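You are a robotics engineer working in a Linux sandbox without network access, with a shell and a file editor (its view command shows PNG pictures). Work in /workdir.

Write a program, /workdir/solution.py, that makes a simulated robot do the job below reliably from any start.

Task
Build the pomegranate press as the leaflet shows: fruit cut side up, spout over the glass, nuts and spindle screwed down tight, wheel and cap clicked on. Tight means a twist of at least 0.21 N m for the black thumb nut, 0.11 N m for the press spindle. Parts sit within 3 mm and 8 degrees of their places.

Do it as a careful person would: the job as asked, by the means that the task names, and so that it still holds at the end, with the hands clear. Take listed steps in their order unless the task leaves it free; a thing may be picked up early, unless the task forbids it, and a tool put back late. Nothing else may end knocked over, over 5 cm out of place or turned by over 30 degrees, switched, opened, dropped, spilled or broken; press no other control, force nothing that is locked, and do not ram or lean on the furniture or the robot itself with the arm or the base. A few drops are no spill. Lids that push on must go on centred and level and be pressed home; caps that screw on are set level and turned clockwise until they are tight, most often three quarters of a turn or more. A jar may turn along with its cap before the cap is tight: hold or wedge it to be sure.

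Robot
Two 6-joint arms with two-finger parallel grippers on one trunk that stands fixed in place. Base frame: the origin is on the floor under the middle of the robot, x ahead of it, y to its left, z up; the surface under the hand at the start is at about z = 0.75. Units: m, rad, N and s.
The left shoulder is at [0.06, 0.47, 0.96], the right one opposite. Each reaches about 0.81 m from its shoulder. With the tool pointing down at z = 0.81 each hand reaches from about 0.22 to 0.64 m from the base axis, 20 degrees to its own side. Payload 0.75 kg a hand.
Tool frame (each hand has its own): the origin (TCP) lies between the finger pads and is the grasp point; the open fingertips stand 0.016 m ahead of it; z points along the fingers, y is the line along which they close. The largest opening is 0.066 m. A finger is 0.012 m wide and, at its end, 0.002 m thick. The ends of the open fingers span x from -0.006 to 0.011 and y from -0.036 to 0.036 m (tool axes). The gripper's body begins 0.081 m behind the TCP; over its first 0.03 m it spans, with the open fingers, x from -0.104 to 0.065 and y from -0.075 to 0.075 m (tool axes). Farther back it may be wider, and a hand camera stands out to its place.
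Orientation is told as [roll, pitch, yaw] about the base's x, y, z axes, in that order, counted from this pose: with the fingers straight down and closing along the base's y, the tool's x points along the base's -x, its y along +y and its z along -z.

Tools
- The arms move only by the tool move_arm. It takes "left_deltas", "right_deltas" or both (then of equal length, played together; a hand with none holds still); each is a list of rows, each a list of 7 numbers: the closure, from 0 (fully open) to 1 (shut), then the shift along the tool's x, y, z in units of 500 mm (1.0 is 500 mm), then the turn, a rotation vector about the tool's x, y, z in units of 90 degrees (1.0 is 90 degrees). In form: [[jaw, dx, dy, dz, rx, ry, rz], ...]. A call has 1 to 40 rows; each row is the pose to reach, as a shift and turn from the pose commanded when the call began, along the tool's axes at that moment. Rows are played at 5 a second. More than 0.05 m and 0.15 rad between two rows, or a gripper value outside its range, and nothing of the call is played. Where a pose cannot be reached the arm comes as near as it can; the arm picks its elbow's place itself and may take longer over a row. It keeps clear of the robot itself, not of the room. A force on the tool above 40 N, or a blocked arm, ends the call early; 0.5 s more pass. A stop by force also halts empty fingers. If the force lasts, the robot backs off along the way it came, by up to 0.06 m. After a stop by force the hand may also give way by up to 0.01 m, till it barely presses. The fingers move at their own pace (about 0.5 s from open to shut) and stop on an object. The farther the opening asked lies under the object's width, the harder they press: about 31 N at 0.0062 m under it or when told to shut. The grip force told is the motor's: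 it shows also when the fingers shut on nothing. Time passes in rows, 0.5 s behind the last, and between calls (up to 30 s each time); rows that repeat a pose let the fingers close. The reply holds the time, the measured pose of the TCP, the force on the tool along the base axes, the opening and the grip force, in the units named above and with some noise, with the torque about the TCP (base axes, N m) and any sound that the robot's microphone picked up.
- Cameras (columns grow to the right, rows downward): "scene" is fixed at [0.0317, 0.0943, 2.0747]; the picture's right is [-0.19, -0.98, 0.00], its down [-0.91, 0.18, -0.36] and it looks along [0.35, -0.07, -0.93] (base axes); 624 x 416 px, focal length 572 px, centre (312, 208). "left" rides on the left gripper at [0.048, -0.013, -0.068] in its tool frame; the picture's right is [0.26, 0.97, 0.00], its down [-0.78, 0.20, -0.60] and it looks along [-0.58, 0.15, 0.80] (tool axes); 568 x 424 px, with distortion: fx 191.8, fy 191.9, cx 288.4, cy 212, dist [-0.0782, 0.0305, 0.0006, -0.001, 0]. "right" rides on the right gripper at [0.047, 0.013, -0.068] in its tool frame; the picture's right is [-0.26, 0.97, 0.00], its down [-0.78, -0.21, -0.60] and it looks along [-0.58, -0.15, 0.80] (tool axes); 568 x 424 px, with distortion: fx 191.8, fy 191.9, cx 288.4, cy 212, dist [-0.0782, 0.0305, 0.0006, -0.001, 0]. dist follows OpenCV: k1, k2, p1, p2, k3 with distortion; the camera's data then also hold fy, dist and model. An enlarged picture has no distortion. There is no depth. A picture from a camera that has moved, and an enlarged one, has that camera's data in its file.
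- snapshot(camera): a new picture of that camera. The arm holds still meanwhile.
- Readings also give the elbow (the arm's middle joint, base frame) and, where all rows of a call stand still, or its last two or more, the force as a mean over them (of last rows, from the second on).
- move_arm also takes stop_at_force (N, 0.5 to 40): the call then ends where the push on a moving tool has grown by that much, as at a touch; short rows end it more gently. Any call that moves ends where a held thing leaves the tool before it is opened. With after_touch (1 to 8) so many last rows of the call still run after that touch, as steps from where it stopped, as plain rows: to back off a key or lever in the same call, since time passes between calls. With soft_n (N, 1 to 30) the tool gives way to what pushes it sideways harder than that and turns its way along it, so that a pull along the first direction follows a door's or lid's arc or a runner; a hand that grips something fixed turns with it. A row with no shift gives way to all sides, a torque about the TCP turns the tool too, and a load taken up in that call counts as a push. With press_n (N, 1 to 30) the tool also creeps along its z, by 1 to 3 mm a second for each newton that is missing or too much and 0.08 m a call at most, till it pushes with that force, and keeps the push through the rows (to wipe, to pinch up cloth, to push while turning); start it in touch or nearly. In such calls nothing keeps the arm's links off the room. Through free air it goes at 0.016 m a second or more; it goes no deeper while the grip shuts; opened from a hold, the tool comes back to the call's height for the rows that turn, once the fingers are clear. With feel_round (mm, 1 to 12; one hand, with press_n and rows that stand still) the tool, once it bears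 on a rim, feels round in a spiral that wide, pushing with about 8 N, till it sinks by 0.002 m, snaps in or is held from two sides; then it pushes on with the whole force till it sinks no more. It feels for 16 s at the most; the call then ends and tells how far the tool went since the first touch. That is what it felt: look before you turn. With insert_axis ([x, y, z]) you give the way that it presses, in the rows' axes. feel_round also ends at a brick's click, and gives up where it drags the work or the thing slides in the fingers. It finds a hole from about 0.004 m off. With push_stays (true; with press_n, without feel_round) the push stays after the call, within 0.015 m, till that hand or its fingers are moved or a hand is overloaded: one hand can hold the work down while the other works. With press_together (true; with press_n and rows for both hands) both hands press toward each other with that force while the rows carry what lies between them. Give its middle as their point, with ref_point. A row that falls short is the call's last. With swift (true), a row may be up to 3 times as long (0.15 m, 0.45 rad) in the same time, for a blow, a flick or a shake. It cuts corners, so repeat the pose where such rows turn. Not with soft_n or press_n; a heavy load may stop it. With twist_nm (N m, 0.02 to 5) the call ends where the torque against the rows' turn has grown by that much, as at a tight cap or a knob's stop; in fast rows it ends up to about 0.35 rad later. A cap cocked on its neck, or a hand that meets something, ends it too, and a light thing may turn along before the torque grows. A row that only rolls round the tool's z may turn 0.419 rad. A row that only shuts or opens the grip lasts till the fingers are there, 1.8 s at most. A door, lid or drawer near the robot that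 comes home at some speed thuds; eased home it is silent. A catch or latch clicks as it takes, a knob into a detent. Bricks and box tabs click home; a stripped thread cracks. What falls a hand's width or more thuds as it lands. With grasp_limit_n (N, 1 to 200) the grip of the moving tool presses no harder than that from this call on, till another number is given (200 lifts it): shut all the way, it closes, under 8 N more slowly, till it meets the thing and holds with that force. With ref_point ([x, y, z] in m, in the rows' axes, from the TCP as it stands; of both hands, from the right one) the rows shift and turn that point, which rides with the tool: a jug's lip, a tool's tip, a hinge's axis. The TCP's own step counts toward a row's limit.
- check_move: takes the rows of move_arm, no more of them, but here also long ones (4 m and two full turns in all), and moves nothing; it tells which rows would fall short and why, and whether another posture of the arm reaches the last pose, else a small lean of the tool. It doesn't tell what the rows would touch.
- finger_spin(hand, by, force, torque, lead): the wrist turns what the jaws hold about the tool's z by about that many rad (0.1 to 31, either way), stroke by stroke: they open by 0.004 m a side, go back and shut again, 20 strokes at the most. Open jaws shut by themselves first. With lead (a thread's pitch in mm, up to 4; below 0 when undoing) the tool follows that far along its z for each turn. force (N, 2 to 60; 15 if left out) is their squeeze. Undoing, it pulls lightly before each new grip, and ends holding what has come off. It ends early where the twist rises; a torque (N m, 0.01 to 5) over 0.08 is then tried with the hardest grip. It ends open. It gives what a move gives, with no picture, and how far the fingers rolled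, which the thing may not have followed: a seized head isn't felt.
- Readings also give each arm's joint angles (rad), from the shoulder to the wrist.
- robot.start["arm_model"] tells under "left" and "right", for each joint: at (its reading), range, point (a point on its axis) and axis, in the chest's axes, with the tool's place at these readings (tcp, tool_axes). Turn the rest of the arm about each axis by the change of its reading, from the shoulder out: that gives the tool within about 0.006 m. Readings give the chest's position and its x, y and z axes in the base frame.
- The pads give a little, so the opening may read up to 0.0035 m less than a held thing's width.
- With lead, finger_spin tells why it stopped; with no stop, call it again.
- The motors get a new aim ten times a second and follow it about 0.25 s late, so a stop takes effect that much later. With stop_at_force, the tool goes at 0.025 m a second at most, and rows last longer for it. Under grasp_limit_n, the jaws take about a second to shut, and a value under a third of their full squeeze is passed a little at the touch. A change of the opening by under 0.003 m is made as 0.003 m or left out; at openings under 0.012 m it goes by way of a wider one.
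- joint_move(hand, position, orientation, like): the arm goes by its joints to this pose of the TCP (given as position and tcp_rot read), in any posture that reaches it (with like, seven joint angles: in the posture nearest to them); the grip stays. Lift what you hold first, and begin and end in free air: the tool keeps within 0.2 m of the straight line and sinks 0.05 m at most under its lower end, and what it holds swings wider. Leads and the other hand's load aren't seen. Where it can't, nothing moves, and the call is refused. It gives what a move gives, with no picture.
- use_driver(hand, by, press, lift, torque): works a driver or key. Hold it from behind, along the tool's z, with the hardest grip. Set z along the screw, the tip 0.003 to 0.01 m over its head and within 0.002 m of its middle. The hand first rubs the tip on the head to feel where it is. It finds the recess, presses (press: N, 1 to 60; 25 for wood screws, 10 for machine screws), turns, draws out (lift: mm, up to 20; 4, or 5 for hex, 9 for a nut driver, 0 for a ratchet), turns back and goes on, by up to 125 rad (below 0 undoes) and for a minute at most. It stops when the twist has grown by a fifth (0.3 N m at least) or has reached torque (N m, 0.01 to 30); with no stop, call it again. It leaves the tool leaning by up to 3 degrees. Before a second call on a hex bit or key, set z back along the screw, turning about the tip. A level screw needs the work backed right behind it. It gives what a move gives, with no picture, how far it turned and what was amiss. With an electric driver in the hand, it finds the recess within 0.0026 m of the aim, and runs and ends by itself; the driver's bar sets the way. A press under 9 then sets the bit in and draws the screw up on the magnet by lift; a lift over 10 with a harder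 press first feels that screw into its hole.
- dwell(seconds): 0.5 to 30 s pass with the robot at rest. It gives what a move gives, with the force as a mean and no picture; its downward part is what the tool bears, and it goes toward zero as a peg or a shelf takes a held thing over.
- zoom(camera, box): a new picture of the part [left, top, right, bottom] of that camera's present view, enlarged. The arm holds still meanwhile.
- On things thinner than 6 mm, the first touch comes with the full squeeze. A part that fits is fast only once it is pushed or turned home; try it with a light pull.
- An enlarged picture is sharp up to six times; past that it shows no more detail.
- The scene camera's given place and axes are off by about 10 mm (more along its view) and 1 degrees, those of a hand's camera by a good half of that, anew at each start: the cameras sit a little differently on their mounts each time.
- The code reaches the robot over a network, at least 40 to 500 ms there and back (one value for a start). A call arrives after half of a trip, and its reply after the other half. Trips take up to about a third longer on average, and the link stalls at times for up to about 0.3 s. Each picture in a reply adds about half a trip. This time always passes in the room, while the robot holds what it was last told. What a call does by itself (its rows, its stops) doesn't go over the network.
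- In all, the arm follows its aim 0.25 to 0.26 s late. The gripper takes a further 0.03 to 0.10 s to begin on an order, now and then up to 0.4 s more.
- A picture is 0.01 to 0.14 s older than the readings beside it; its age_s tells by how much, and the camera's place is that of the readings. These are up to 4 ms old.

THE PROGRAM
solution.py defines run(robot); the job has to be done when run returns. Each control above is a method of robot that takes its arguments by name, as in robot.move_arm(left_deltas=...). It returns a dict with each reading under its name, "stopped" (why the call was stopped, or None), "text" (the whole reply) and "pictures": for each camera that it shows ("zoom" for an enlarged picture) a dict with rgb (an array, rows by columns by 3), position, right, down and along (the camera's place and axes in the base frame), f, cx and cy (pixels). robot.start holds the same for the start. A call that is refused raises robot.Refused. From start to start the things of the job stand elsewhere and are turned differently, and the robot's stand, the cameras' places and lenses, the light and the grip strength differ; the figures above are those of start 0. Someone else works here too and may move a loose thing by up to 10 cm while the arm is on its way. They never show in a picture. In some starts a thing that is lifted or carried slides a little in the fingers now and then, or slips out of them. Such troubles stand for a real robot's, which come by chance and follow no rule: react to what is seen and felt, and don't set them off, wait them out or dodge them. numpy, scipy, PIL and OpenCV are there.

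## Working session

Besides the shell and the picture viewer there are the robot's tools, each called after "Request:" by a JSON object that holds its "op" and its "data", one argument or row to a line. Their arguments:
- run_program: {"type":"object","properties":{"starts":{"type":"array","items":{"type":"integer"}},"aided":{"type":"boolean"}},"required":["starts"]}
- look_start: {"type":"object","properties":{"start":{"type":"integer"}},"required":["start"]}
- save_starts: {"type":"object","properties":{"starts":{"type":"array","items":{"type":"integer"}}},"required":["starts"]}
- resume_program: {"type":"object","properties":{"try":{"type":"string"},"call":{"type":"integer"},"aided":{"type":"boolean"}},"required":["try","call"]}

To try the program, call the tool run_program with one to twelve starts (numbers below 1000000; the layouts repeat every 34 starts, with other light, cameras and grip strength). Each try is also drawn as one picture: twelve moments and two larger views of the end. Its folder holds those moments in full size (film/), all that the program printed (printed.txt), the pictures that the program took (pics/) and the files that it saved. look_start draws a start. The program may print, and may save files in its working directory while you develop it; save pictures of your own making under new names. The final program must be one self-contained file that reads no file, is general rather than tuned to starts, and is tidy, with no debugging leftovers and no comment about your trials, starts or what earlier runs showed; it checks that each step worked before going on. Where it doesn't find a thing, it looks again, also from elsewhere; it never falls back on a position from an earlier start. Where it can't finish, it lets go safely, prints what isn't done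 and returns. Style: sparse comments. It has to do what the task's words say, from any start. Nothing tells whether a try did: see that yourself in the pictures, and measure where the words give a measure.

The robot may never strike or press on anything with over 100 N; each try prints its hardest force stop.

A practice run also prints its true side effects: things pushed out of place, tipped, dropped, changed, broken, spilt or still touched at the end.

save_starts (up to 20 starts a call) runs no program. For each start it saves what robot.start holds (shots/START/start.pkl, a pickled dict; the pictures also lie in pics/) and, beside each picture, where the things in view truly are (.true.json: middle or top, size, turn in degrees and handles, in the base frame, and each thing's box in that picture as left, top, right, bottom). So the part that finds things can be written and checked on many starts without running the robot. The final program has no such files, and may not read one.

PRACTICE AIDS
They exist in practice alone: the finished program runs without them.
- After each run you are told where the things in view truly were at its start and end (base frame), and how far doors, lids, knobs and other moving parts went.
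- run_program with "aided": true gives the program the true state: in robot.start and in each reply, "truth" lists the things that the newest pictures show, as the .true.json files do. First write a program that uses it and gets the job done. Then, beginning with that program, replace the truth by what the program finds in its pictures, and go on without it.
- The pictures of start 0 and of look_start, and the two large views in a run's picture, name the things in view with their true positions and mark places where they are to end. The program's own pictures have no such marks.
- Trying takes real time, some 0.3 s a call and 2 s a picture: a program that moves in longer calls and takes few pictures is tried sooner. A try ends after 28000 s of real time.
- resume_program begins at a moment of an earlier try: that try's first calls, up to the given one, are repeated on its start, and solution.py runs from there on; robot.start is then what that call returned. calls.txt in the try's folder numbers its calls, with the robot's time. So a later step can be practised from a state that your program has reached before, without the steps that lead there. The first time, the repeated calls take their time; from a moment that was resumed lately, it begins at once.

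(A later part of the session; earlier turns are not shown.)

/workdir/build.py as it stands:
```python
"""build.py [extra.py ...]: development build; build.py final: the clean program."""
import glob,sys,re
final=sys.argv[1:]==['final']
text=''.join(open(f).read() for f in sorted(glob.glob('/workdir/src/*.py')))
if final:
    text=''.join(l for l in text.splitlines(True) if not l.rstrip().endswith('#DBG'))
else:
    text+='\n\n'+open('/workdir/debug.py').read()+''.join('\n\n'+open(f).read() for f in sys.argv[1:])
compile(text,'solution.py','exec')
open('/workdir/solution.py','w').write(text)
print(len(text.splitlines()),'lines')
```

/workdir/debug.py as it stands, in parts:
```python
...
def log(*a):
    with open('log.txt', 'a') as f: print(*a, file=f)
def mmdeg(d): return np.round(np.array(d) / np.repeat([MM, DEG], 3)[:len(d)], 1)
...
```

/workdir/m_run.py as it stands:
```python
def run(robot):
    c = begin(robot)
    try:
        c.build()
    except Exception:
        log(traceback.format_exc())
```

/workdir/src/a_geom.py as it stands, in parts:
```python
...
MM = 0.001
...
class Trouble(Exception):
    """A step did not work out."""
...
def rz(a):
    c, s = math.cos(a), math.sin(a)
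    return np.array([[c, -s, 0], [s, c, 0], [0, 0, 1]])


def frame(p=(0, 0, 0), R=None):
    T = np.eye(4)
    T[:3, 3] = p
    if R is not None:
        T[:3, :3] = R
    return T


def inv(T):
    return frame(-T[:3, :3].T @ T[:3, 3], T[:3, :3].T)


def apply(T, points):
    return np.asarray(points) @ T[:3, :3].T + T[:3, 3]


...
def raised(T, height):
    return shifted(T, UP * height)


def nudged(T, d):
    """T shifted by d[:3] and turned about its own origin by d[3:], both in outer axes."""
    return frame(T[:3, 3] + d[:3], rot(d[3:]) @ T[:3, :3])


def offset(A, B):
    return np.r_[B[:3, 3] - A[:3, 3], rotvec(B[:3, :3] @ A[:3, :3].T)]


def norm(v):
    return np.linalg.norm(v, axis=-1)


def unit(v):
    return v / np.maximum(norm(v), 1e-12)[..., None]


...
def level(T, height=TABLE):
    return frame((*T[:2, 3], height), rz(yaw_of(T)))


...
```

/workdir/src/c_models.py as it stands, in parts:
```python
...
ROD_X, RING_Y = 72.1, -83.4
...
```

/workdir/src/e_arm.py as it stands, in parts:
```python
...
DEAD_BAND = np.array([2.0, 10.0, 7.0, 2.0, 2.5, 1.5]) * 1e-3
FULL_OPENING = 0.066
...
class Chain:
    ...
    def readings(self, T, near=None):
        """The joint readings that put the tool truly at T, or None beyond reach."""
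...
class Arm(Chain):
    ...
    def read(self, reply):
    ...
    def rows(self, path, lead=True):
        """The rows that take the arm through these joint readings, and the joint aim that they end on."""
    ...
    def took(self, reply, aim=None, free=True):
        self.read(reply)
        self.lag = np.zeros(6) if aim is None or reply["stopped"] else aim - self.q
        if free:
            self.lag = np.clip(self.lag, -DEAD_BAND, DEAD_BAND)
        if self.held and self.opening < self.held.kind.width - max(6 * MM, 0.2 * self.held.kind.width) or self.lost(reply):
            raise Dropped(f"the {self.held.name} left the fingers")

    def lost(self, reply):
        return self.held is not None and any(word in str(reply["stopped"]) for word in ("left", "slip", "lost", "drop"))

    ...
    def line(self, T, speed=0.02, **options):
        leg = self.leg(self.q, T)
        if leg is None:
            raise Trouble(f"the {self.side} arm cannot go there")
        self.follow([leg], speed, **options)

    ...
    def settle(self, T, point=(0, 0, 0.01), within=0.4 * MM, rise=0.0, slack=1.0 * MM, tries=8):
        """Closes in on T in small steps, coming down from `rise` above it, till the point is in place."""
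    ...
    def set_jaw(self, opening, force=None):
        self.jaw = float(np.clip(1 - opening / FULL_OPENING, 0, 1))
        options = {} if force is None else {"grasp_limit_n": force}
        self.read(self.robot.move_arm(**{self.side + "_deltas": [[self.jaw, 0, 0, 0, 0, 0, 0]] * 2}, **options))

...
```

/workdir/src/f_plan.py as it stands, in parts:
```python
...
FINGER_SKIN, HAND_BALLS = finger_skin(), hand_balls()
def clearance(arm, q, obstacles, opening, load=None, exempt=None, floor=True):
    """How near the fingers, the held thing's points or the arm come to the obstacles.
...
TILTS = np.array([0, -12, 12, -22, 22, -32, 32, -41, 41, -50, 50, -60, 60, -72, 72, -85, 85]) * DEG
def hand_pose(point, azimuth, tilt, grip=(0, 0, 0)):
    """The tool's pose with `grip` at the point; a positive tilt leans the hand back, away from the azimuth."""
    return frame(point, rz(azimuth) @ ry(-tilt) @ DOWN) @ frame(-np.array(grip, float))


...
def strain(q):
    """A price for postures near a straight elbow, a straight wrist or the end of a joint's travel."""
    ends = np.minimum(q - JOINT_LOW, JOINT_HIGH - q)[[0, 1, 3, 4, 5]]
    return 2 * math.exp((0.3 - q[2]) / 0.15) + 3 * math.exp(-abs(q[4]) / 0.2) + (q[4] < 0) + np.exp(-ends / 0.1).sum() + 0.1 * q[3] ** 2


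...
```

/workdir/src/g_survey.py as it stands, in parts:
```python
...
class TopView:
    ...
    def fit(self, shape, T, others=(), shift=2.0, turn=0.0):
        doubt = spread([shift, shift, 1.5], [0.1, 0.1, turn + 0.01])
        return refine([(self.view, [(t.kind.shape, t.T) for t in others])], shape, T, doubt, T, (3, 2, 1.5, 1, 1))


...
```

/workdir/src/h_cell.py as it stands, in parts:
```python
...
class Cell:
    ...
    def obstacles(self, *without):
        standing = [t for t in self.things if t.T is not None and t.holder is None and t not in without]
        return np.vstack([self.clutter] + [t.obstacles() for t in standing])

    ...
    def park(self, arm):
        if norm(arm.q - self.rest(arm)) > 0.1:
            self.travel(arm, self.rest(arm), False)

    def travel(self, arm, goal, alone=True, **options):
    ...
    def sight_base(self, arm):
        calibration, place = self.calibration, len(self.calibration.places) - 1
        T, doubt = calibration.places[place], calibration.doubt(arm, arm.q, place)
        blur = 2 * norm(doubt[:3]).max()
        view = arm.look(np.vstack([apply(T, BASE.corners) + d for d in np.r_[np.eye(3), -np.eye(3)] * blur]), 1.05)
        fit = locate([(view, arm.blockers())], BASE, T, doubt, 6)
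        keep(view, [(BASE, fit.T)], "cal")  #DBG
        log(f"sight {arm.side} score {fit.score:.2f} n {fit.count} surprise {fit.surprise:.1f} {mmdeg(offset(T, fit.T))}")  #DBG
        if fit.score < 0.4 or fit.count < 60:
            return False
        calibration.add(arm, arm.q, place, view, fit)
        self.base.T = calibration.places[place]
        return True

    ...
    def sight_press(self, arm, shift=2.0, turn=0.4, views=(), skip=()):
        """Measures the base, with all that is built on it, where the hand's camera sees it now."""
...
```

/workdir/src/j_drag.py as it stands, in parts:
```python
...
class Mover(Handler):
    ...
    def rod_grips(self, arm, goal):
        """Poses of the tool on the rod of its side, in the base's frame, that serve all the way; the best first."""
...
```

```bash
cd /workdir && cat src/i_skills.py src/j_drag.py src/k_job.py
```

```text
# ---------------------------------------------------------------- taking and setting down

HOVER = 6 * MM


class Handler(Cell):
    """Takes things and sets them down."""

    def lookout(self, arm, T, height):
        """Joint readings for a look from this high over a pose of the tool."""
        q = arm.readings(T)
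        if q is None:
            raise Trouble("a pose is out of reach")
        for share in (1, 0.5):
            leg, _ = lifted(arm, q, T[2, 3] + share * height)
            if leg:
                return leg[-1]
        return q

    def find_close(self, arm, thing):
        """Measures a thing that is about to be taken; tells how far it is from where it was thought to be."""
        before = thing.T
        if tilt_of(before) > 20 * DEG:
            return self.find_lying_close(arm, thing)
        turn = 3 if thing.kind.symmetry else 0.01
        lean = 0.3 if thing.parent is None else 1.5
        fit = self.sight(arm, thing, [5, 5, 1.5], [lean, lean, turn])
        if fit.score < 0.25:
            raise Missing(f"the {thing.name} is not where it was")
        thing.T = fit.T if thing.parent else level(fit.T, fit.T[2, 3])
        return norm(offset(before, fit.T)[:2])

    def find_lying_close(self, arm, thing):
        kind, before = thing.kind, thing.T
        view = self.aim(arm, thing, 0.015)
        centre = [*apply(before, (0, 0, kind.at)), math.atan2(before[1, 2], before[0, 2]), math.asin(before[2, 2])]
        fit = match_metal([(view, view.steeliness(2.5))], kind, centre, [5 * MM, 5 * MM, 3 * MM, 8 * DEG, 6 * DEG])
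        keep(view, [(kind.shape, fit.T)], thing.name)  #DBG
        log(f"  lying {thing.name} score {fit.score:.2f} tilt {tilt_of(fit.T) / DEG:.0f} {mmdeg(offset(before, fit.T))}")  #DBG
        if fit.score < 0.3:
            raise Missing(f"the {thing.name} is not where it was")
        thing.T = fit.T
        return norm(offset(before, fit.T)[:2])

    def grasp(self, arm, thing, grip):
        """Brings the open fingers round a thing."""
        kind = thing.kind
        G = grip_pose(kind, *grip)
        over = thing.obstacles()[:, 7].max() - (thing.T @ G)[2, 3] + 0.022
        if arm.jaw > 0:
            arm.set_jaw(FULL_OPENING)
        self.travel(arm, self.lookout(arm, thing.T @ G, over + 0.015 + 0.03 * max(grip[1], 0)))
        if self.find_close(arm, thing) > 0.012:
            raise Trouble(f"the {thing.name} has shifted")
        goal = thing.T @ G
        arm.set_jaw(kind.open)
        for T in (raised(goal, over - 0.002), raised(goal, over - 0.008)):
            if arm.readings(T, arm.q) is not None:
                arm.line(T)
                break
        arm.settle(raised(goal, arm.T[2, 3] - goal[2, 3]), within=1.0 * MM, slack=4 * MM, tries=3)
        arm.line(raised(goal, 1.0 * MM), 0.008)
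        arm.settle(goal, within=0.8 * MM, tries=3)

    def pick(self, arm, thing, grip):
        kind, rise = thing.kind, self.rise_of(thing)
        log(f"pick {thing.name} {arm.side} az {grip[0] / DEG:.0f} tilt {grip[1] / DEG:.0f} {grip[2]}")  #DBG
        self.grasp(arm, thing, grip)
        arm.set_jaw(0, kind.force)
        if not kind.width - 5 * MM < arm.opening < kind.width + 5 * MM:
            arm.set_jaw(kind.open)
            self.withdraw(arm, thing)
            raise Missing(f"the fingers did not close on the {thing.name}")
        thing.mount(arm)
        thing.pose[1, 3] -= apply(thing.pose, rz(grip[0]) @ (0, grip[2] * kind.aside, kind.at))[1]
        arm.held = thing
        arm.line(raised(arm.T, rise), 0.008)

    def rise_of(self, thing):
        """How far a thing has to go straight up to come free."""
        if thing.parent is self.rack:
            return (0.045 if thing.name == "column" else 0.008) + HOVER
        return 0.012

    def withdraw(self, arm, thing):
        height = thing.obstacles()[:, 7].max() + 0.022
        for T in (raised(arm.T, max(height - arm.T[2, 3], 0.005)), raised(arm.T, 0.012)):
            if arm.readings(T, arm.q) is not None:
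                return arm.line(T, 0.012)

    def sight_held(self, arm):
        thing = arm.held
        view = self.aim(arm, thing, 8 * MM)
        fit = self.sight(arm, thing, [1.5, 0.5, 1.5], [3 if thing.kind.aside else 1, 3, 1.5], view, arm.T[:3, :3])
        if fit.score < 0.2:
            raise Trouble(f"the {thing.name} does not sit in the fingers as it should")
        thing.T = fit.T
        return view

    def release(self, arm, parent):
        thing, arm.held = arm.held, None
        thing.mount(parent)
        arm.set_jaw(thing.kind.open)
        arm.lag = np.clip(arm.lag, -DEAD_BAND, DEAD_BAND)
        self.withdraw(arm, thing)
        arm.set_jaw(FULL_OPENING)

    def sink(self, arm, goal, depth, speed, **options):
        """Lowers the tool toward `depth` under the goal; tells how far above the goal it has stayed."""
        leg = arm.leg(arm.q, raised(goal, -depth))
        if leg is None:
            raise Trouble("the way down is out of reach")
        arm.follow([leg], speed, free=False, **options)
        log(f"  sink {mmdeg(-arm.stray(goal, (0, 0, 0.01)))}")  #DBG
        return arm.T[2, 3] - goal[2, 3]

    def set_down(self, arm, T):
        """Stands the held thing on the table."""
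        thing = arm.held
        self.travel(arm, self.lookout(arm, raised(T, 0.012) @ inv(thing.pose), 0.015))
        self.sight_held(arm)
        goal = T @ inv(thing.pose)
        arm.line(raised(goal, 5 * MM), 0.012)
        self.sink(arm, goal, 3.5 * MM, 0.003)
        self.release(arm, None)
        thing.T = level(thing.T)

    def fit_in(self, arm, seat, turn):
        """Lowers the held thing into its seat on the press."""
        thing = arm.held

        def tool(height):
            return raised(self.base.T @ seat.pose() @ frame(R=rz(turn)), height) @ inv(thing.pose)

        for attempt in range(4):
            self.travel(arm, self.lookout(arm, tool(seat.rise + HOVER), 0.025), gap=0.012 if attempt == 0 else 0.0)
            self.sight_press(arm, views=[self.sight_held(arm)])
            foot = thing.pose[:3, 3]
            arm.line(tool(seat.rise + HOVER), 0.012)
            arm.settle(tool(seat.rise + 1.5 * MM), foot, within=seat.play, rise=HOVER)
            entry = max(seat.rise - 9 * MM, 0)
            if self.sink(arm, tool(entry), 0 if entry else 3 * MM, 0.003) < (4.5 * MM if entry else 2.5 * MM):
                if not entry or self.sink(arm, tool(0), 3 * MM, 0.006, stop_at_force=14) < 2.5 * MM:
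                    return
            arm.line(tool(seat.rise + HOVER), 0.008)
        raise Trouble(f"the {thing.name} does not go into its place")

    def check_seated(self, arm, thing, seat):
        """Measures a thing that has been let go on the press; tells whether it sits as it should."""
        leg, _ = lifted(arm, arm.q, arm.T[2, 3] + 0.025)
        if leg:
            arm.follow([leg])
        wanted = seat.pose()
        thing.pose = level(frame(wanted[:3, 3], thing.pose[:3, :3]), wanted[2, 3])
        self.sight_press(arm, skip=[thing])
        fit = self.sight(arm, thing, [2, 2, 2], [1.5, 1.5, 2 if thing.kind.symmetry else 0.01])
        thing.T = fit.T
        error = offset(wanted, thing.pose)
        log(f"seated {thing.name} {mmdeg(error)[:3]} tilt {tilt_of(thing.pose) / DEG:.1f}")  #DBG
        return fit.score > 0.2 and norm(error[:3]) < 2.7 * MM and tilt_of(thing.pose) < 5 * DEG

    def spots(self, thing, near, avoid=None, count=10):
        """Free places on the table for a thing, well apart, the nearest to a point first."""
        grid = np.array([(x, y, TABLE + 5 * MM) for x in np.arange(0.26, 0.66, 0.01) for y in np.arange(-0.42, 0.5, 0.01)])
        others = self.obstacles(thing) if avoid is None else np.vstack([self.obstacles(thing), avoid])
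        others[:, 6], radius = 0, thing.kind.radius
        room = distances(grid, others, floor=False) - radius
        good = (room > 0.016) & (self.edge(grid) > min(radius, 0.05) + 0.012)
        price = norm(grid[:, :2] - near[:2]) + 3 * np.maximum(0.04 - room, 0)
        found = []
        for k in np.argsort(price):
            if good[k] and len(found) < count and all(norm(grid[k] - spot) > 0.045 for spot in found):
                found.append(grid[k])
        return [frame((*spot[:2], TABLE), rz(yaw_of(thing.T) if thing.kind.symmetry else 0)) for spot in found]

    def stances(self, thing, T, rise, any_turn=False):
        return Stances(thing, T, rise, self.obstacles(thing), any_turn)

    def move_over(self, carry, thing, spot):
        self.pick(carry.arm, thing, carry.grip)
        self.set_down(carry.arm, spot @ frame(R=rz(carry.turn)))


# ---------------------------------------------------------------- pulling the base within reach

def between(A, B, share):
    return nudged(A, offset(A, B) * share)


class Mover(Handler):
    """Clears the way and slides the base to where a hand can stand upright over its screws."""

    def headroom(self, T):
        """How much reach is to spare for turning the spindle and both nuts with an upright hand."""
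        spare = []
        for x, height in ((0, 0.252), (-ROD_X * MM, 0.225), (ROD_X * MM, 0.225)):
            wrist = apply(T, (x, 0, height + TOOL_LENGTH))
            spare.append(max(0.599 - norm(wrist - arm.shoulder) for arm in self.arms))
        return min(spare)

    def sweep(self, goal):
        rows = np.array([self.base.obstacles(between(self.base.T, goal, s))[0] for s in np.linspace(0, 1, 12)])
        rows[:, 6:8] = 0, 2
        return rows

    def in_the_way(self, goal, margin=0.012):
        rows = self.sweep(goal)
        loose = [t for t in self.things if t is not self.base and t.parent is None and t.T is not None]
        return [t for t in loose if distances(apply(t.T, t.kind.skin), rows, floor=False).min() < margin]

    def choose_stand(self):
        options, now = [], yaw_of(self.base.T)
        for x, y in itertools.product(np.arange(0.33, 0.52, 0.008), np.arange(-0.2, 0.28, 0.008)):
            T = frame((x, y, TABLE), rz(math.copysign(math.pi / 2, math.sin(now))))
            spare = self.headroom(T)
            if spare > 2 * MM and self.edge(apply(T, self.base.kind.skins[0])).min() > 3 * MM:
                moved = self.in_the_way(T)
                if self.rack not in moved:
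                    options.append((len(moved) + 25 * abs(y) + 3 * math.exp(-spare / 0.004), x, y, T))
        if not options:
            raise Trouble("there is no room for the base within reach")
        return min(options, key=lambda option: option[:3])[3]

    def put_aside(self, thing, avoid):
        source, options = self.stances(thing, thing.T, self.rise_of(thing)), []
        for spot in self.spots(thing, thing.T[:3, 3], avoid):
            ways = carries(self.arms, source, self.stances(thing, spot, 0.02))
            options += [(way.price + 6 * norm(spot[:2, 3] - thing.T[:2, 3]), way, spot) for way in ways[:1]]
        if not options:
            raise Trouble(f"there is no place to put the {thing.name} aside")
        _, way, spot = min(options, key=lambda option: option[0])
        self.move_over(way, thing, spot)

    def rod_grips(self, arm, goal):
        """Poses of the tool on the rod of its side, in the base's frame, that serve all the way; the best first."""
        x = max((-ROD_X * MM, ROD_X * MM), key=lambda x: -arm.sign * apply(self.base.T, (x, 0, 0))[1])
        poses, others, options = [between(self.base.T, goal, s) for s in (0, 0.33, 0.67, 1)], self.obstacles(self.base), []
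        for height, tilt, azimuth in itertools.product((0.1, 0.125, 0.15), TILTS, np.arange(24) * math.tau / 24):
            G, price, q = hand_pose((x, 0, height), azimuth, tilt, (2.5 * MM, 0, 9 * MM)), 0, None
            for T in poses:
                q = arm.readings(T @ G, q)
                if q is None or arm.readings(raised(T @ G, 0.215 - height), q) is None:
                    break
                rows = self.base.obstacles(T)
                gap = clearance(arm, q, np.vstack([others, rows]), 0.036)
                if gap < 6 * MM:
                    break
                price = max(price, strain(q) + 4 * math.exp(-gap / 0.008))
            else:
                options.append((price + 25 * height + 0.5 * abs(tilt), G))
        return sorted(options, key=lambda option: option[0])[:40]

    def drag(self, goal):
        def apart(A, B):
            a, b = (apply(G, HAND_BALLS[:, :3]) for G in (A, B))
            return (norm(a[:, None] - b) - HAND_BALLS[:, 3:] - HAND_BALLS[:, 3]).min() > 0.012

        pairs = itertools.product(*[self.rod_grips(arm, goal) for arm in self.arms])
        pairs = [(p + r, A, B) for (p, A), (r, B) in pairs if apart(A, B)]
        if not pairs:
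            raise Trouble("the hands cannot reach the rods of the base")
        grips = dict(zip(self.arms, min(pairs, key=lambda pair: pair[0])[1:]))
        start = self.base.T
        for arm, G in grips.items():
            over = 0.215 - G[2, 3]
            self.travel(arm, arm.readings(raised(self.base.T @ G, over)), alone=arm is self.arms[0])
            self.sight_press(arm, 5, 2)
            arm.set_jaw(0.036)
            arm.line(raised(self.base.T @ G, over - 0.005))
            arm.line(self.base.T @ G)
            arm.settle(self.base.T @ G, within=1 * MM, slack=2 * MM, tries=3)
        for arm in self.arms:
            arm.set_jaw(0, 200)
        try:
            if any(not 3 * MM < arm.opening < 11 * MM for arm in self.arms):
                raise Missing("the fingers did not close on the rods")
            self.haul(goal)
        finally:
            for arm in self.arms:
                arm.set_jaw(0.036)
                arm.lag = np.clip(arm.lag, -DEAD_BAND, DEAD_BAND)
            for arm, G in grips.items():
                arm.line(raised(arm.T, 0.215 - G[2, 3]))
                arm.set_jaw(FULL_OPENING)
        self.park(self.arms[1])
        self.travel(self.arms[0], self.lookout(self.arms[0], hand_pose(self.base.T[:3, 3] + (-0.05, 0.05, 0.22), -0.5, 0), 0.04))
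        self.sight_press(self.arms[0], 6, 3)

    def haul(self, goal):
        holds = [inv(self.base.T) @ arm.T for arm in self.arms]
        for _ in range(3):
            start = self.base.T
            count = int(max(norm(offset(start, goal)[:3]) / 0.006, norm(offset(start, goal)[3:]) / 0.02)) + 1
            for steps in np.array_split(np.r_[np.arange(1, count + 1), count] / count, count // 38 + 1):
                rows, aims = {}, []
                for arm, hold in zip(self.arms, holds):
                    path = [arm.readings(between(start, goal, s) @ hold, arm.q) for s in steps]
                    if any(q is None for q in path):
                        raise Trouble("the base cannot be pulled that far")
                    rows[arm.side + "_deltas"], aim = arm.rows(path)
                    aims.append(aim)
                reply = self.robot.move_arm(**rows)
                for arm, aim in zip(self.arms, aims):
                    arm.took(reply, aim, False)
                    arm.lag = arm.lag if reply["stopped"] else aim - arm.q
                ends = [(apply(start @ hold, (0, 0, 0.009)), apply(arm.T, (0, 0, 0.009))) for arm, hold in zip(self.arms, holds)]
                (a, b), (c, d) = ends
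                turn = math.atan2((d - b)[1], (d - b)[0]) - math.atan2((c - a)[1], (c - a)[0])
                self.base.T = level(frame((b + d) / 2, rz(turn)) @ frame(-(a + c) / 2) @ start)
                if reply["stopped"]:
                    raise Trouble(f"the base does not slide: {reply['stopped']}")
            log(f"  hauled {mmdeg(offset(goal, self.base.T))}")  #DBG
            left = offset(self.base.T, goal)
            if norm(left[:2]) < 2.5 * MM:
                return
            goal = nudged(goal, left * (1, 1, 0, 0, 0, 1))
            return

    def bring_base_near(self):
        while self.headroom(self.base.T) < 0:
            goal = self.choose_stand()
            log(f"stand {goal[:2, 3] * 1e3} way {[t.name for t in self.in_the_way(goal)]}")  #DBG
            blocking = self.in_the_way(goal)
            if blocking:
                self.put_aside(blocking[0], self.sweep(goal))
            else:
                self.drag(goal)
            checkpoint(self)  #DBG


# ---------------------------------------------------------------- the job

class Seat:
    """A part's place on the base (mm), how far above it the part begins to engage, and the aim it needs there.

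    `over` names the parts on which it is centred, wherever they have come to sit.
    """

    def __init__(self, name, at, rise, play, over=()):
        self.name, self.at, self.rise, self.play, self.over = name, np.array(at) * MM, rise * MM, play * MM, over
        self.guides = []

    def pose(self):
        centres = [thing.pose[:2, 3] for thing in self.guides]
        return frame((*(np.mean(centres, 0) if centres else self.at[:2]), self.at[2]))


def seats():
    return [Seat("glass", (0, RING_Y, 15.8), 4.2, 0.5),
            Seat("strainer", (0, RING_Y, 45.8), 12, 0.6, ["glass"]),
            Seat("pan", (0, 0, 72), 7, 0.5),
            Seat("disc", (0, 0, 76), 7, 0.5, ["pan"]),
            Seat("fruit", (0, 0, 85), 3, 0.4, ["disc"]),
            Seat("basket", (0, 0, 76), 35, 0.5, ["disc", "fruit"]),
            Seat("plate", (0, 0, 111.2), 15, 0.5, ["basket"]),
            *[Seat("column", (x, 0, 15.8), 176.4, 0.4) for x in (-ROD_X, ROD_X)],
            Seat("crossbar", (0, 0, 155.8), 36.4, 0.4),
            *[Seat("washer", (x, 0, 169.8), 22.4, 0.4) for x in (-ROD_X, ROD_X)],
            *[Seat("nut", (x, 0, 173.8), 18.4, 0.4) for x in (-ROD_X, ROD_X)],
            Seat("spindle", (0, 0, 144), 38, 0.5, ["crossbar"]),
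            Seat("wheel", (0, 0, 198), 11, 0.4, ["spindle"]),
            Seat("cap", (0, 0, 211), 7, 0.4, ["wheel"])]


class Builder(Mover):
    def __init__(self, robot):
        super().__init__(robot)
        self.to_do = seats()

    def plan(self, seat):
        """The thing for a seat, the way to take it, and the spot where it changes hands or grip, if it has to."""
        loose = [t for t in self.named(seat.name) if t.parent is not self.base and t.T is not None]
        if not loose:
            raise Missing(f"the {seat.name} is not to be seen")
        goal, options = self.base.T @ seat.pose(), []
        ends = {t: (self.stances(t, t.T, self.rise_of(t)), self.stances(t, goal, seat.rise + HOVER + 2 * MM)) for t in loose}
        for thing, (source, target) in ends.items():
            options += [(way.price, thing, way, None) for way in carries(self.arms, source, target)[:1]]
        if min([9] + [option[0] for option in options]) > 5:
            for thing, (source, target) in ends.items():
                for spot in self.spots(thing, goal[:3, 3]):
                    stop = self.stances(thing, spot, 0.02)
                    onward = carries(self.arms, stop, target)[:1]
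                    for first, second in itertools.product(onward and carries(self.arms, source, stop)[:1], onward):
                        options.append((2 + max(first.price, second.price) + 0.3 * min(first.price, second.price), thing, first, spot))
        if not options:
            raise Trouble(f"no way is found to bring the {seat.name} to its place")
        log(f"plan {seat.name} {sorted((round(o[0], 1), o[3] is None) for o in options)[:4]}")  #DBG
        return min(options, key=lambda option: option[0])[1:]

    def install(self, seat):
        seat.guides = [self.named(name)[0] for name in seat.over]
        thing, way, spot = self.plan(seat)
        if spot is not None:
            self.move_over(way, thing, spot)
            return False
        self.pick(way.arm, thing, way.grip)
        self.fit_in(way.arm, seat, way.turn)
        self.release(way.arm, self.base)
        if not self.check_seated(way.arm, thing, seat):
            raise Trouble(f"the {thing.name} does not sit right")
        return True

    def build(self):
        if self.rack is None:
            self.get_bearings()
            checkpoint(self)  #DBG
        self.bring_base_near()
        while self.to_do:
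            if self.install(self.to_do[0]):
                self.to_do.pop(0)
            checkpoint(self)  #DBG
```

View /workdir/start0/pics/000_scene.png

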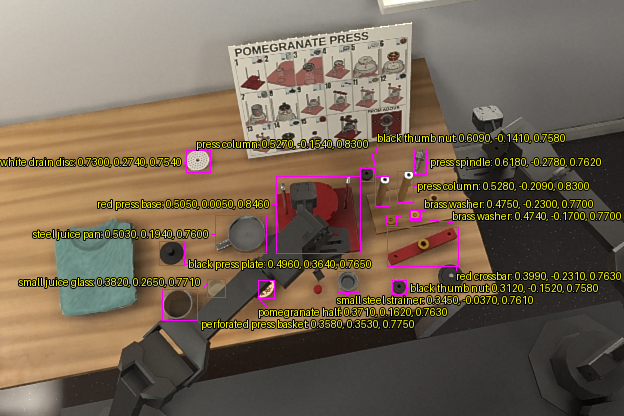

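```bash
cd /workdir && ls runs/013_start0 && tail -45 runs/013_start0/log.txt | cut -c1-220; tail -22 runs/013_start0/calls.txt | cut -c1-200
```

```text
calls.txt
film
film.png
k
log.txt
pics
printed.txt
solution.py
state107.pkl
state67.pkl
state87.pkl
  sight press score 0.56 n 462 surprise 1.2 [ 0.3  0.6  1.8  0.  -0.2 -0.1]
    left [539.9  73.7 963.2] w 35.7 F [-10.9   6.1  -1.9] 
    left [539.3  74.  955.6] w 35.7 F [14.1 -7.3  1.8] 
    left [541.4  72.  865. ] w 35.7 F [ 2.1 -0.4  2.3] 
    left [537.2  73.6 854.5] w 35.7 F [13.  -6.3 -1. ] 
    left [537.1  72.8 856.9] w 35.7 F [-2.1  1.4 -3.2] 
    left [539.8  72.7 861.1] w 35.7 F [-6.5  4.  -1.3] 
settle 2 [-0.5  0.1 -0.2 -0.2 -0.2 -0.2]
    right [ 309.4 -398.6 1015.5] w 66.1 F [-2.7 -1.5 -1.5] 
    right [524.7 -72.3 963.5] w 66.1 F [-8.2 -9.2 -1.8] 
  [k 26]
  sight press score 0.67 n 292 surprise 0.3 [-0.9 -0.8  0.9  0.1 -0.1  0. ]
    right [524.9 -71.4 962.6] w 36.1 F [2.9 4.  2.9] 
    right [522.4 -74.  948.1] w 36.1 F [ 7.6 10.1 -0.1] 
    right [523.1 -74.3 863.2] w 36.1 F [1.  1.8 1.8] 
    right [522.8 -75.  859.5] w 36.1 F [-5.1 -7.   1.2] 
    right [522.2 -74.6 858.8] w 36.1 F [-3.2 -4.4  0.6] 
settle 2 [ 0.   0.6  1.  -0.1 -0.   0.1]
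    left [539.6  73.4 860.7] w 7.6 F [-4.4  2.5 -0.2] 
    right [522.3 -74.4 859.1] w 7.6 F [-6.8 -7.5  1. ] 
    left [493.5  81.5 857.3] w 7.6 F [ 1.  -1.7  0.2] stopped in row 11 (right hand): the held thing left the tool; the commanded pose is now the measured one
    right [463.2 -84.3 853. ] w 0.0 F [-2.9 -4.3 -0.9] stopped in row 11 (right hand): the held thing left the tool; the commanded pose is now the measured one
    left [493.5  81.8 857.1] w 35.7 F [ 0.4 -0.5  0. ] 
    right [463.7 -84.3 853.4] w 36.1 F [-0.1  0.1  0.6] 
    left [492.9  81.5 957.1] w 35.7 F [ 1.  -0.4 -3.2] 
    left [493.2  81.6 958.6] w 65.7 F [ 0.  -0.1 -3.8] 
    right [462.9 -83.2 952.3] w 36.1 F [ 1.   2.3 -4.1] 
    right [463.  -83.2 952.3] w 66.1 F [ 1.3  2.3 -3.3] 
Traceback (most recent call last):
  File "solution.py", line 2058, in run
    c.build()
    ~~~~~~~^^
  File "solution.py", line 2000, in build
    self.bring_base_near()
    ~~~~~~~~~~~~~~~~~~~~^^
  File "solution.py", line 1919, in bring_base_near
    self.drag(goal)
    ~~~~~~~~~^^^^^^
  File "solution.py", line 1869, in drag
    self.haul(goal)
    ~~~~~~~~~^^^^^^
  File "solution.py", line 1903, in haul
    raise Trouble(f"the base does not slide: {reply['stopped']}")
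<run_path>.Trouble: the base does not slide: stopped in row 11 (right hand): the held thing left the tool; the commanded pose is now the measured one

113 186.7 s move_arm
114 187.7 s move_arm
115 188.6 s move_arm
116 189.6 s move_arm
117 192.6 s move_arm
118 196.0 s move_arm
119 196.1 s zoom
120 196.2 s zoom
121 198.4 s move_arm
122 199.6 s move_arm
123 201.7 s move_arm
124 202.7 s move_arm
125 203.7 s move_arm
126 205.0 s move_arm
127 206.3 s move_arm
128 209.5 s move_arm
129 210.7 s move_arm
130 211.8 s move_arm
131 214.0 s move_arm
132 215.2 s move_arm
133 217.4 s move_arm
134 218.6 s move_arm
```

View /workdir/runs/013_start0/film.png

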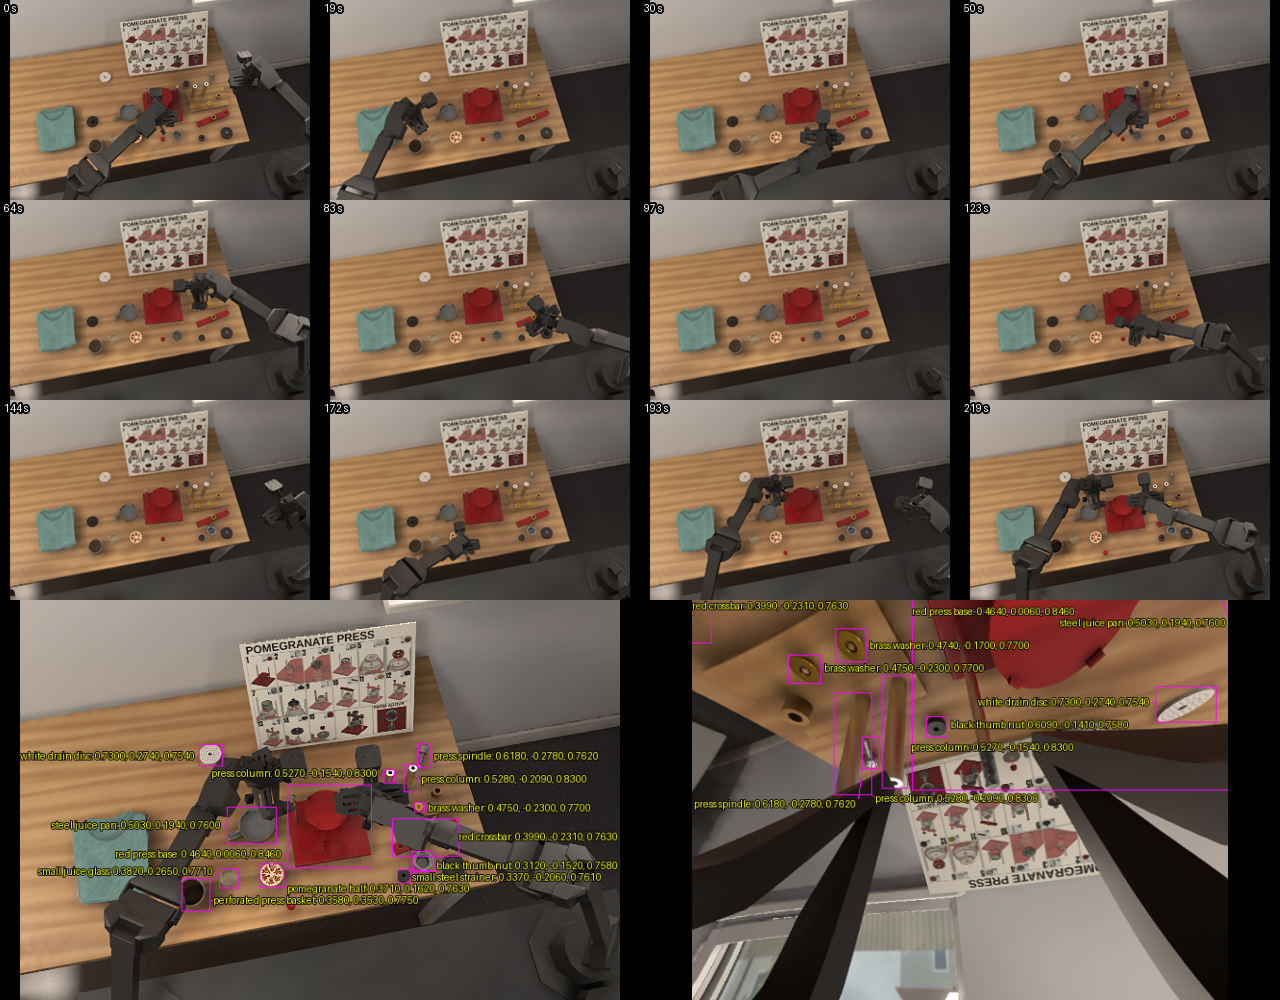

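```bash
cd /workdir && python - <<'EOF'
import re
p='src/j_drag.py'; s=open(p).read()
a=s.index('    def rod_grips'); b=s.index('    def bring_base_near')
s=s[:a]+'''    def rod_grips(self, arm, goal):
        """Poses of the tool on the rod of its side, in the base's frame, with the jaws closing along the pull."""
        x = max((-ROD_X * MM, ROD_X * MM), key=lambda x: -arm.sign * apply(self.base.T, (x, 0, 0))[1])
        poses, others, options = [between(self.base.T, goal, s) for s in (0, 0.33, 0.67, 1)], self.obstacles(self.base), []
        pull = unit(apply(goal, (x, 0, 0)) - apply(self.base.T, (x, 0, 0))) @ poses[1][:3, :3]
        for height, tilt, azimuth in itertools.product((0.1, 0.125, 0.15), TILTS, np.arange(24) * math.tau / 24):
            G, price, q = hand_pose((x, 0, height), azimuth, tilt, (3 * MM, 0, 7 * MM)), 0, None
            askew = 1 - (G[:3, 1] @ pull) ** 2
            for T in poses if askew < 0.6 else ():
                q = arm.readings(T @ G, q)
                if q is None or arm.readings(raised(T @ G, OVER_RODS - height), q) is None:
                    break
                gap = clearance(arm, q, np.vstack([others, self.base.obstacles(T)]), 0.036)
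                if gap < 6 * MM:
                    break
                price = max(price, strain(q) + 4 * math.exp(-gap / 0.008))
                if T is poses[-1]:
                    options.append((price + 25 * height + 0.3 * abs(tilt) + 8 * askew, G))
        return sorted(options, key=lambda option: option[0])[:40]

    def drag(self, goal):
        def apart(A, B):
            a, b = (apply(G, HAND_BALLS[:, :3]) for G in (A, B))
            return (norm(a[:, None] - b) - HAND_BALLS[:, 3:] - HAND_BALLS[:, 3]).min() > 0.012

        pairs = itertools.product(*[self.rod_grips(arm, goal) for arm in self.arms])
        pairs = [(p + r, A, B) for (p, A), (r, B) in pairs if apart(A, B)]
        if not pairs:
            raise Trouble("the hands cannot reach the rods of the base")
        grips = dict(zip(self.arms, min(pairs, key=lambda pair: pair[0])[1:]))
        for arm, G in grips.items():
            over = OVER_RODS - G[2, 3]
            self.travel(arm, arm.readings(raised(self.base.T @ G, over)), alone=arm is self.arms[0])
            self.sight_press(arm, 5, 2)
            arm.set_jaw(0.036)
            arm.line(raised(self.base.T @ G, over - 0.005))
            arm.line(self.base.T @ G)
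            arm.settle(self.base.T @ G, within=1 * MM, slack=2 * MM, tries=3)
        for arm in self.arms:
            arm.set_jaw(0, 200)
        holds, aim = [inv(self.base.T) @ arm.T for arm in self.arms], self.base.T
        for _ in range(2):
            start, aim = aim, nudged(aim, offset(self.base.T, goal))
            if not all(3 * MM < arm.opening < 11 * MM for arm in self.arms) or not self.haul(holds, start, aim):
                break
            log(f"  hauled {mmdeg(offset(goal, self.base.T))}")  #DBG
        for arm in self.arms:
            arm.set_jaw(0.036)
            arm.lag = np.clip(arm.lag, -DEAD_BAND, DEAD_BAND)
        for arm, G in grips.items():
            arm.line(raised(arm.T, OVER_RODS - G[2, 3]))
            arm.set_jaw(FULL_OPENING)
        self.park(self.arms[1])
        self.sight_press(self.arms[0], 8, 5)

    def haul(self, holds, start, end):
        """Moves both hands with the base and reckons its pose from theirs; tells whether they got through."""
        count = int(max(norm(offset(start, end)[:3]) / 0.005, norm(offset(start, end)[3:]) / 0.02)) + 1
        for steps in np.array_split(np.r_[np.arange(1, count + 1), count] / count, count // 38 + 1):
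            paths = [[arm.readings(between(start, end, s) @ hold, arm.q) for s in steps] for arm, hold in zip(self.arms, holds)]
            if any(q is None for path in paths for q in path):
                return False
            orders = {arm: arm.rows(path) for arm, path in zip(self.arms, paths)}
            reply = self.robot.move_arm(**{arm.side + "_deltas": rows for arm, (rows, _) in orders.items()})
            for arm, (_, aim) in orders.items():
                arm.took(reply, aim, False)
            (a, c), (b, d) = (apply(T, (0, 0, 7 * MM)) for T in ()) or np.array(
                [[apply(T, (0, 0, 7 * MM)) for T in poses] for poses in (holds, [arm.T for arm in self.arms])])
            turn = math.atan2((d - b)[1], (d - b)[0]) - math.atan2((c - a)[1], (c - a)[0])
            self.base.T = level(frame((b + d) / 2, rz(turn)) @ frame(-(a + c) / 2))
            if reply["stopped"]:
                return False
        return True

'''+s[b:]
s=s.replace('''            (a, c), (b, d) = (apply(T, (0, 0, 7 * MM)) for T in ()) or np.array(
                [[apply(T, (0, 0, 7 * MM)) for T in poses] for poses in (holds, [arm.T for arm in self.arms])])
''','''            a, c, b, d = (apply(T, (3 * MM, 0, 7 * MM)) for T in holds + [arm.T for arm in self.arms])
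''')
s=s.replace('''def between(A''','''OVER_RODS = 0.215


def between(A''')
open(p,'w').write(s)
p='src/e_arm.py'; s=open(p).read()
s=s.replace('''        return self.held is not None and any(word in str(reply["stopped"]) for word in ("left", "slip", "lost", "drop"))''','''        return self.held is not None and "left the tool" in str(reply["stopped"])''')
open(p,'w').write(s)
p='src/h_cell.py'; s=open(p).read()
s=s.replace("if fit.score < 0.4 or fit.count < 60","if fit.score < 0.32 or fit.count < 60")
open(p,'w').write(s)
EOF
python build.py m_run.py; echo "013_start0 107" > resume.txt
cat > L <<'EOF'
#!/bin/bash
# L run [n]: short log
grep -v '\[k' /workdir/runs/$1/log.txt | grep -v '^    [lr]' | tail -${2:-60} | cut -c1-200
EOF
chmod +x L
```

```text
2051 lines
```

Request:
{"op": "resume_program", "data": {
  "try": "013_start0",
  "call": 107
}}

```text
start 0: the program ran to its end; ended at 313 s after 89 calls; force stops 0; side effects: none; picture: runs/014_start0/film.png
truly, at the start (base frame, m): red press base middle [0.505, 0.005, 0.846], turned -95.0 degrees; small juice glass middle [0.382, 0.265, 0.771], turned 33.0 degrees; small steel strainer middle [0.345, -0.037, 0.761], turned 24.0 degrees; steel juice pan middle [0.503, 0.194, 0.76], turned -165.0 degrees; white drain disc middle [0.73, 0.274, 0.754], turned 107.0 degrees; pomegranate half middle [0.371, 0.162, 0.763], turned 133.0 degrees; perforated press basket middle [0.358, 0.353, 0.775], turned -76.0 degrees; black press plate middle [0.496, 0.364, 0.765], turned 66.0 degrees; red crossbar middle [0.399, -0.231, 0.763], turned -78.0 degrees; press column middle [0.527, -0.154, 0.83], turned -89.0 degrees; brass washer middle [0.474, -0.17, 0.77], turned -89.0 degrees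; press column middle [0.528, -0.209, 0.83], turned -89.0 degrees; brass washer middle [0.475, -0.23, 0.77], turned -89.0 degrees; black thumb nut middle [0.609, -0.141, 0.758], turned -152.0 degrees; black thumb nut middle [0.312, -0.152, 0.758], turned 76.0 degrees; press spindle middle [0.618, -0.278, 0.762], turned 153.0 degrees
truly, at the end (base frame, m): red press base middle [0.344, -0.019, 0.846], turned -93.0 degrees; small juice glass middle [0.29, -0.017, 0.787], turned 75.0 degrees; small steel strainer middle [0.291, -0.016, 0.806], turned 19.0 degrees; steel juice pan middle [0.503, 0.194, 0.76], turned -165.0 degrees; white drain disc middle [0.73, 0.274, 0.754], turned 107.0 degrees; pomegranate half middle [0.371, 0.162, 0.763], turned 133.0 degrees; perforated press basket middle [0.358, 0.353, 0.775], turned -76.0 degrees; black press plate middle [0.496, 0.364, 0.765], turned 66.0 degrees; red crossbar middle [0.399, -0.231, 0.763], turned -78.0 degrees; press column middle [0.527, -0.154, 0.83], turned -89.0 degrees; brass washer middle [0.474, -0.17, 0.77], turned -89.0 degrees; press column middle [0.528, -0.209, 0.83], turned -89.0 degrees; brass washer middle [0.475, -0.23, 0.77], turned -89.0 degrees; black thumb nut middle [0.609, -0.141, 0.758], turned -152.0 degrees; black thumb nut middle [0.312, -0.152, 0.758], turned 76.0 degrees; press spindle middle [0.618, -0.278, 0.762], turned 153.0 degrees
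```

```bash
cd /workdir && ./L 014_start0 70
```

```text
stand [370. -24.] way []
  sight press score 0.60 n 471 surprise 0.9 [-0.   0.6  1.8  0.1 -0.1 -0. ]
settle 1 [-0.2  0.   0.6  0.2  0.2 -0.2]
  sight press score 0.53 n 447 surprise 0.6 [ 0.6 -0.2  1.2  0.2 -0.1  0.2]
settle 0 [ 0.3 -0.8 -0.2 -0.2  0.  -0. ]
  hauled [ 9.1  4.3  0.   0.   0.  -4.4]
  hauled [ 0.7  2.4  0.   0.   0.  -2.8]
  sight press score 0.63 n 459 surprise 0.5 [ 0.4 -0.3  0.8  0.2 -0.1 -0.7]
=== checkpoint 133 cpu 4 next glass
plan glass [(np.float64(0.2), True)]
pick glass left az 315 tilt 0 1
  sight glass score 0.60 n 506 surprise 2.0 [-1.4  0.4  1.8  0.1  0.2  0. ]
settle 2 [-0.  -0.2  4.4 -0.2 -0.2 -0.1]
settle 2 [-0.4 -0.4  0.8 -0.3 -0.   0.2]
  sight glass score 0.67 n 499 surprise 0.2 [ 0.4  0.1  0.2  0.3  0.2 -0. ]
  sight press score 0.49 n 1061 surprise 0.3 [ 0.4 -0.4  0.7 -0.2  0.  -0. ]
settle 7 [ 0.7  0.5  0.9  0.1 -0.2 -0. ]
  sink [ 0.1 -0.8  2.  -0.5 -0.1  0.1]
  sight press score 0.60 n 578 surprise 0.3 [-0.4 -0.3  0.8 -0.1  0.   0.1]
  sight glass score 0.58 n 592 surprise 0.8 [ 0.5 -1.3  1.1  0.1 -0.   0. ]
seated glass [1.3 0.6 1.1] tilt 0.1
=== checkpoint 165 cpu 6 next strainer
plan strainer [(np.float64(1.0), True)]
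pick strainer right az 180 tilt 0 1
  sight strainer score 0.66 n 738 surprise 0.1 [-0.5 -0.3 -0.4 -0.   0.  -0. ]
settle 2 [ 1.   0.8  2.2  0.5 -0.4  0.1]
settle 1 [ 0.2 -0.5 -0.2 -0.1 -0.  -0.3]
  sight strainer score 0.67 n 818 surprise 0.2 [-0.4 -0.   0.5 -0.2  0.  -0. ]
  sight press score 0.64 n 928 surprise 0.5 [-0.2 -1.   0.6  0.  -0.1 -0.1]
settle 3 [-0.2 -0.6 -0.6 -0.3 -0.1  0.1]
  sink [ 0.  -1.9 -2.4 -0.2 -0.  -0.1]
  sink [ 0.4  1.  -0.9  0.2  0.  -0.2]
  sight press score 0.65 n 409 surprise 0.1 [-0.1 -0.1  0.4  0.  -0.1 -0. ]
  sight strainer score 0.66 n 927 surprise 0.7 [ 1.   1.2 -0.8  0.1  0.   0. ]
seated strainer [-1.2  1.  -0.8] tilt 0.1
=== checkpoint 196 cpu 9 next pan
Traceback (most recent call last):
  File "solution.py", line 2049, in run
    c.build()
    ~~~~~~~^^
  File "solution.py", line 1993, in build
    if self.install(self.to_do[0]):
       ~~~~~~~~~~~~^^^^^^^^^^^^^^^
  File "solution.py", line 1976, in install
    thing, way, spot = self.plan(seat)
                       ~~~~~~~~~^^^^^^
  File "solution.py", line 1970, in plan
<run_path>.Trouble: no way is found to bring the pan to its place
```

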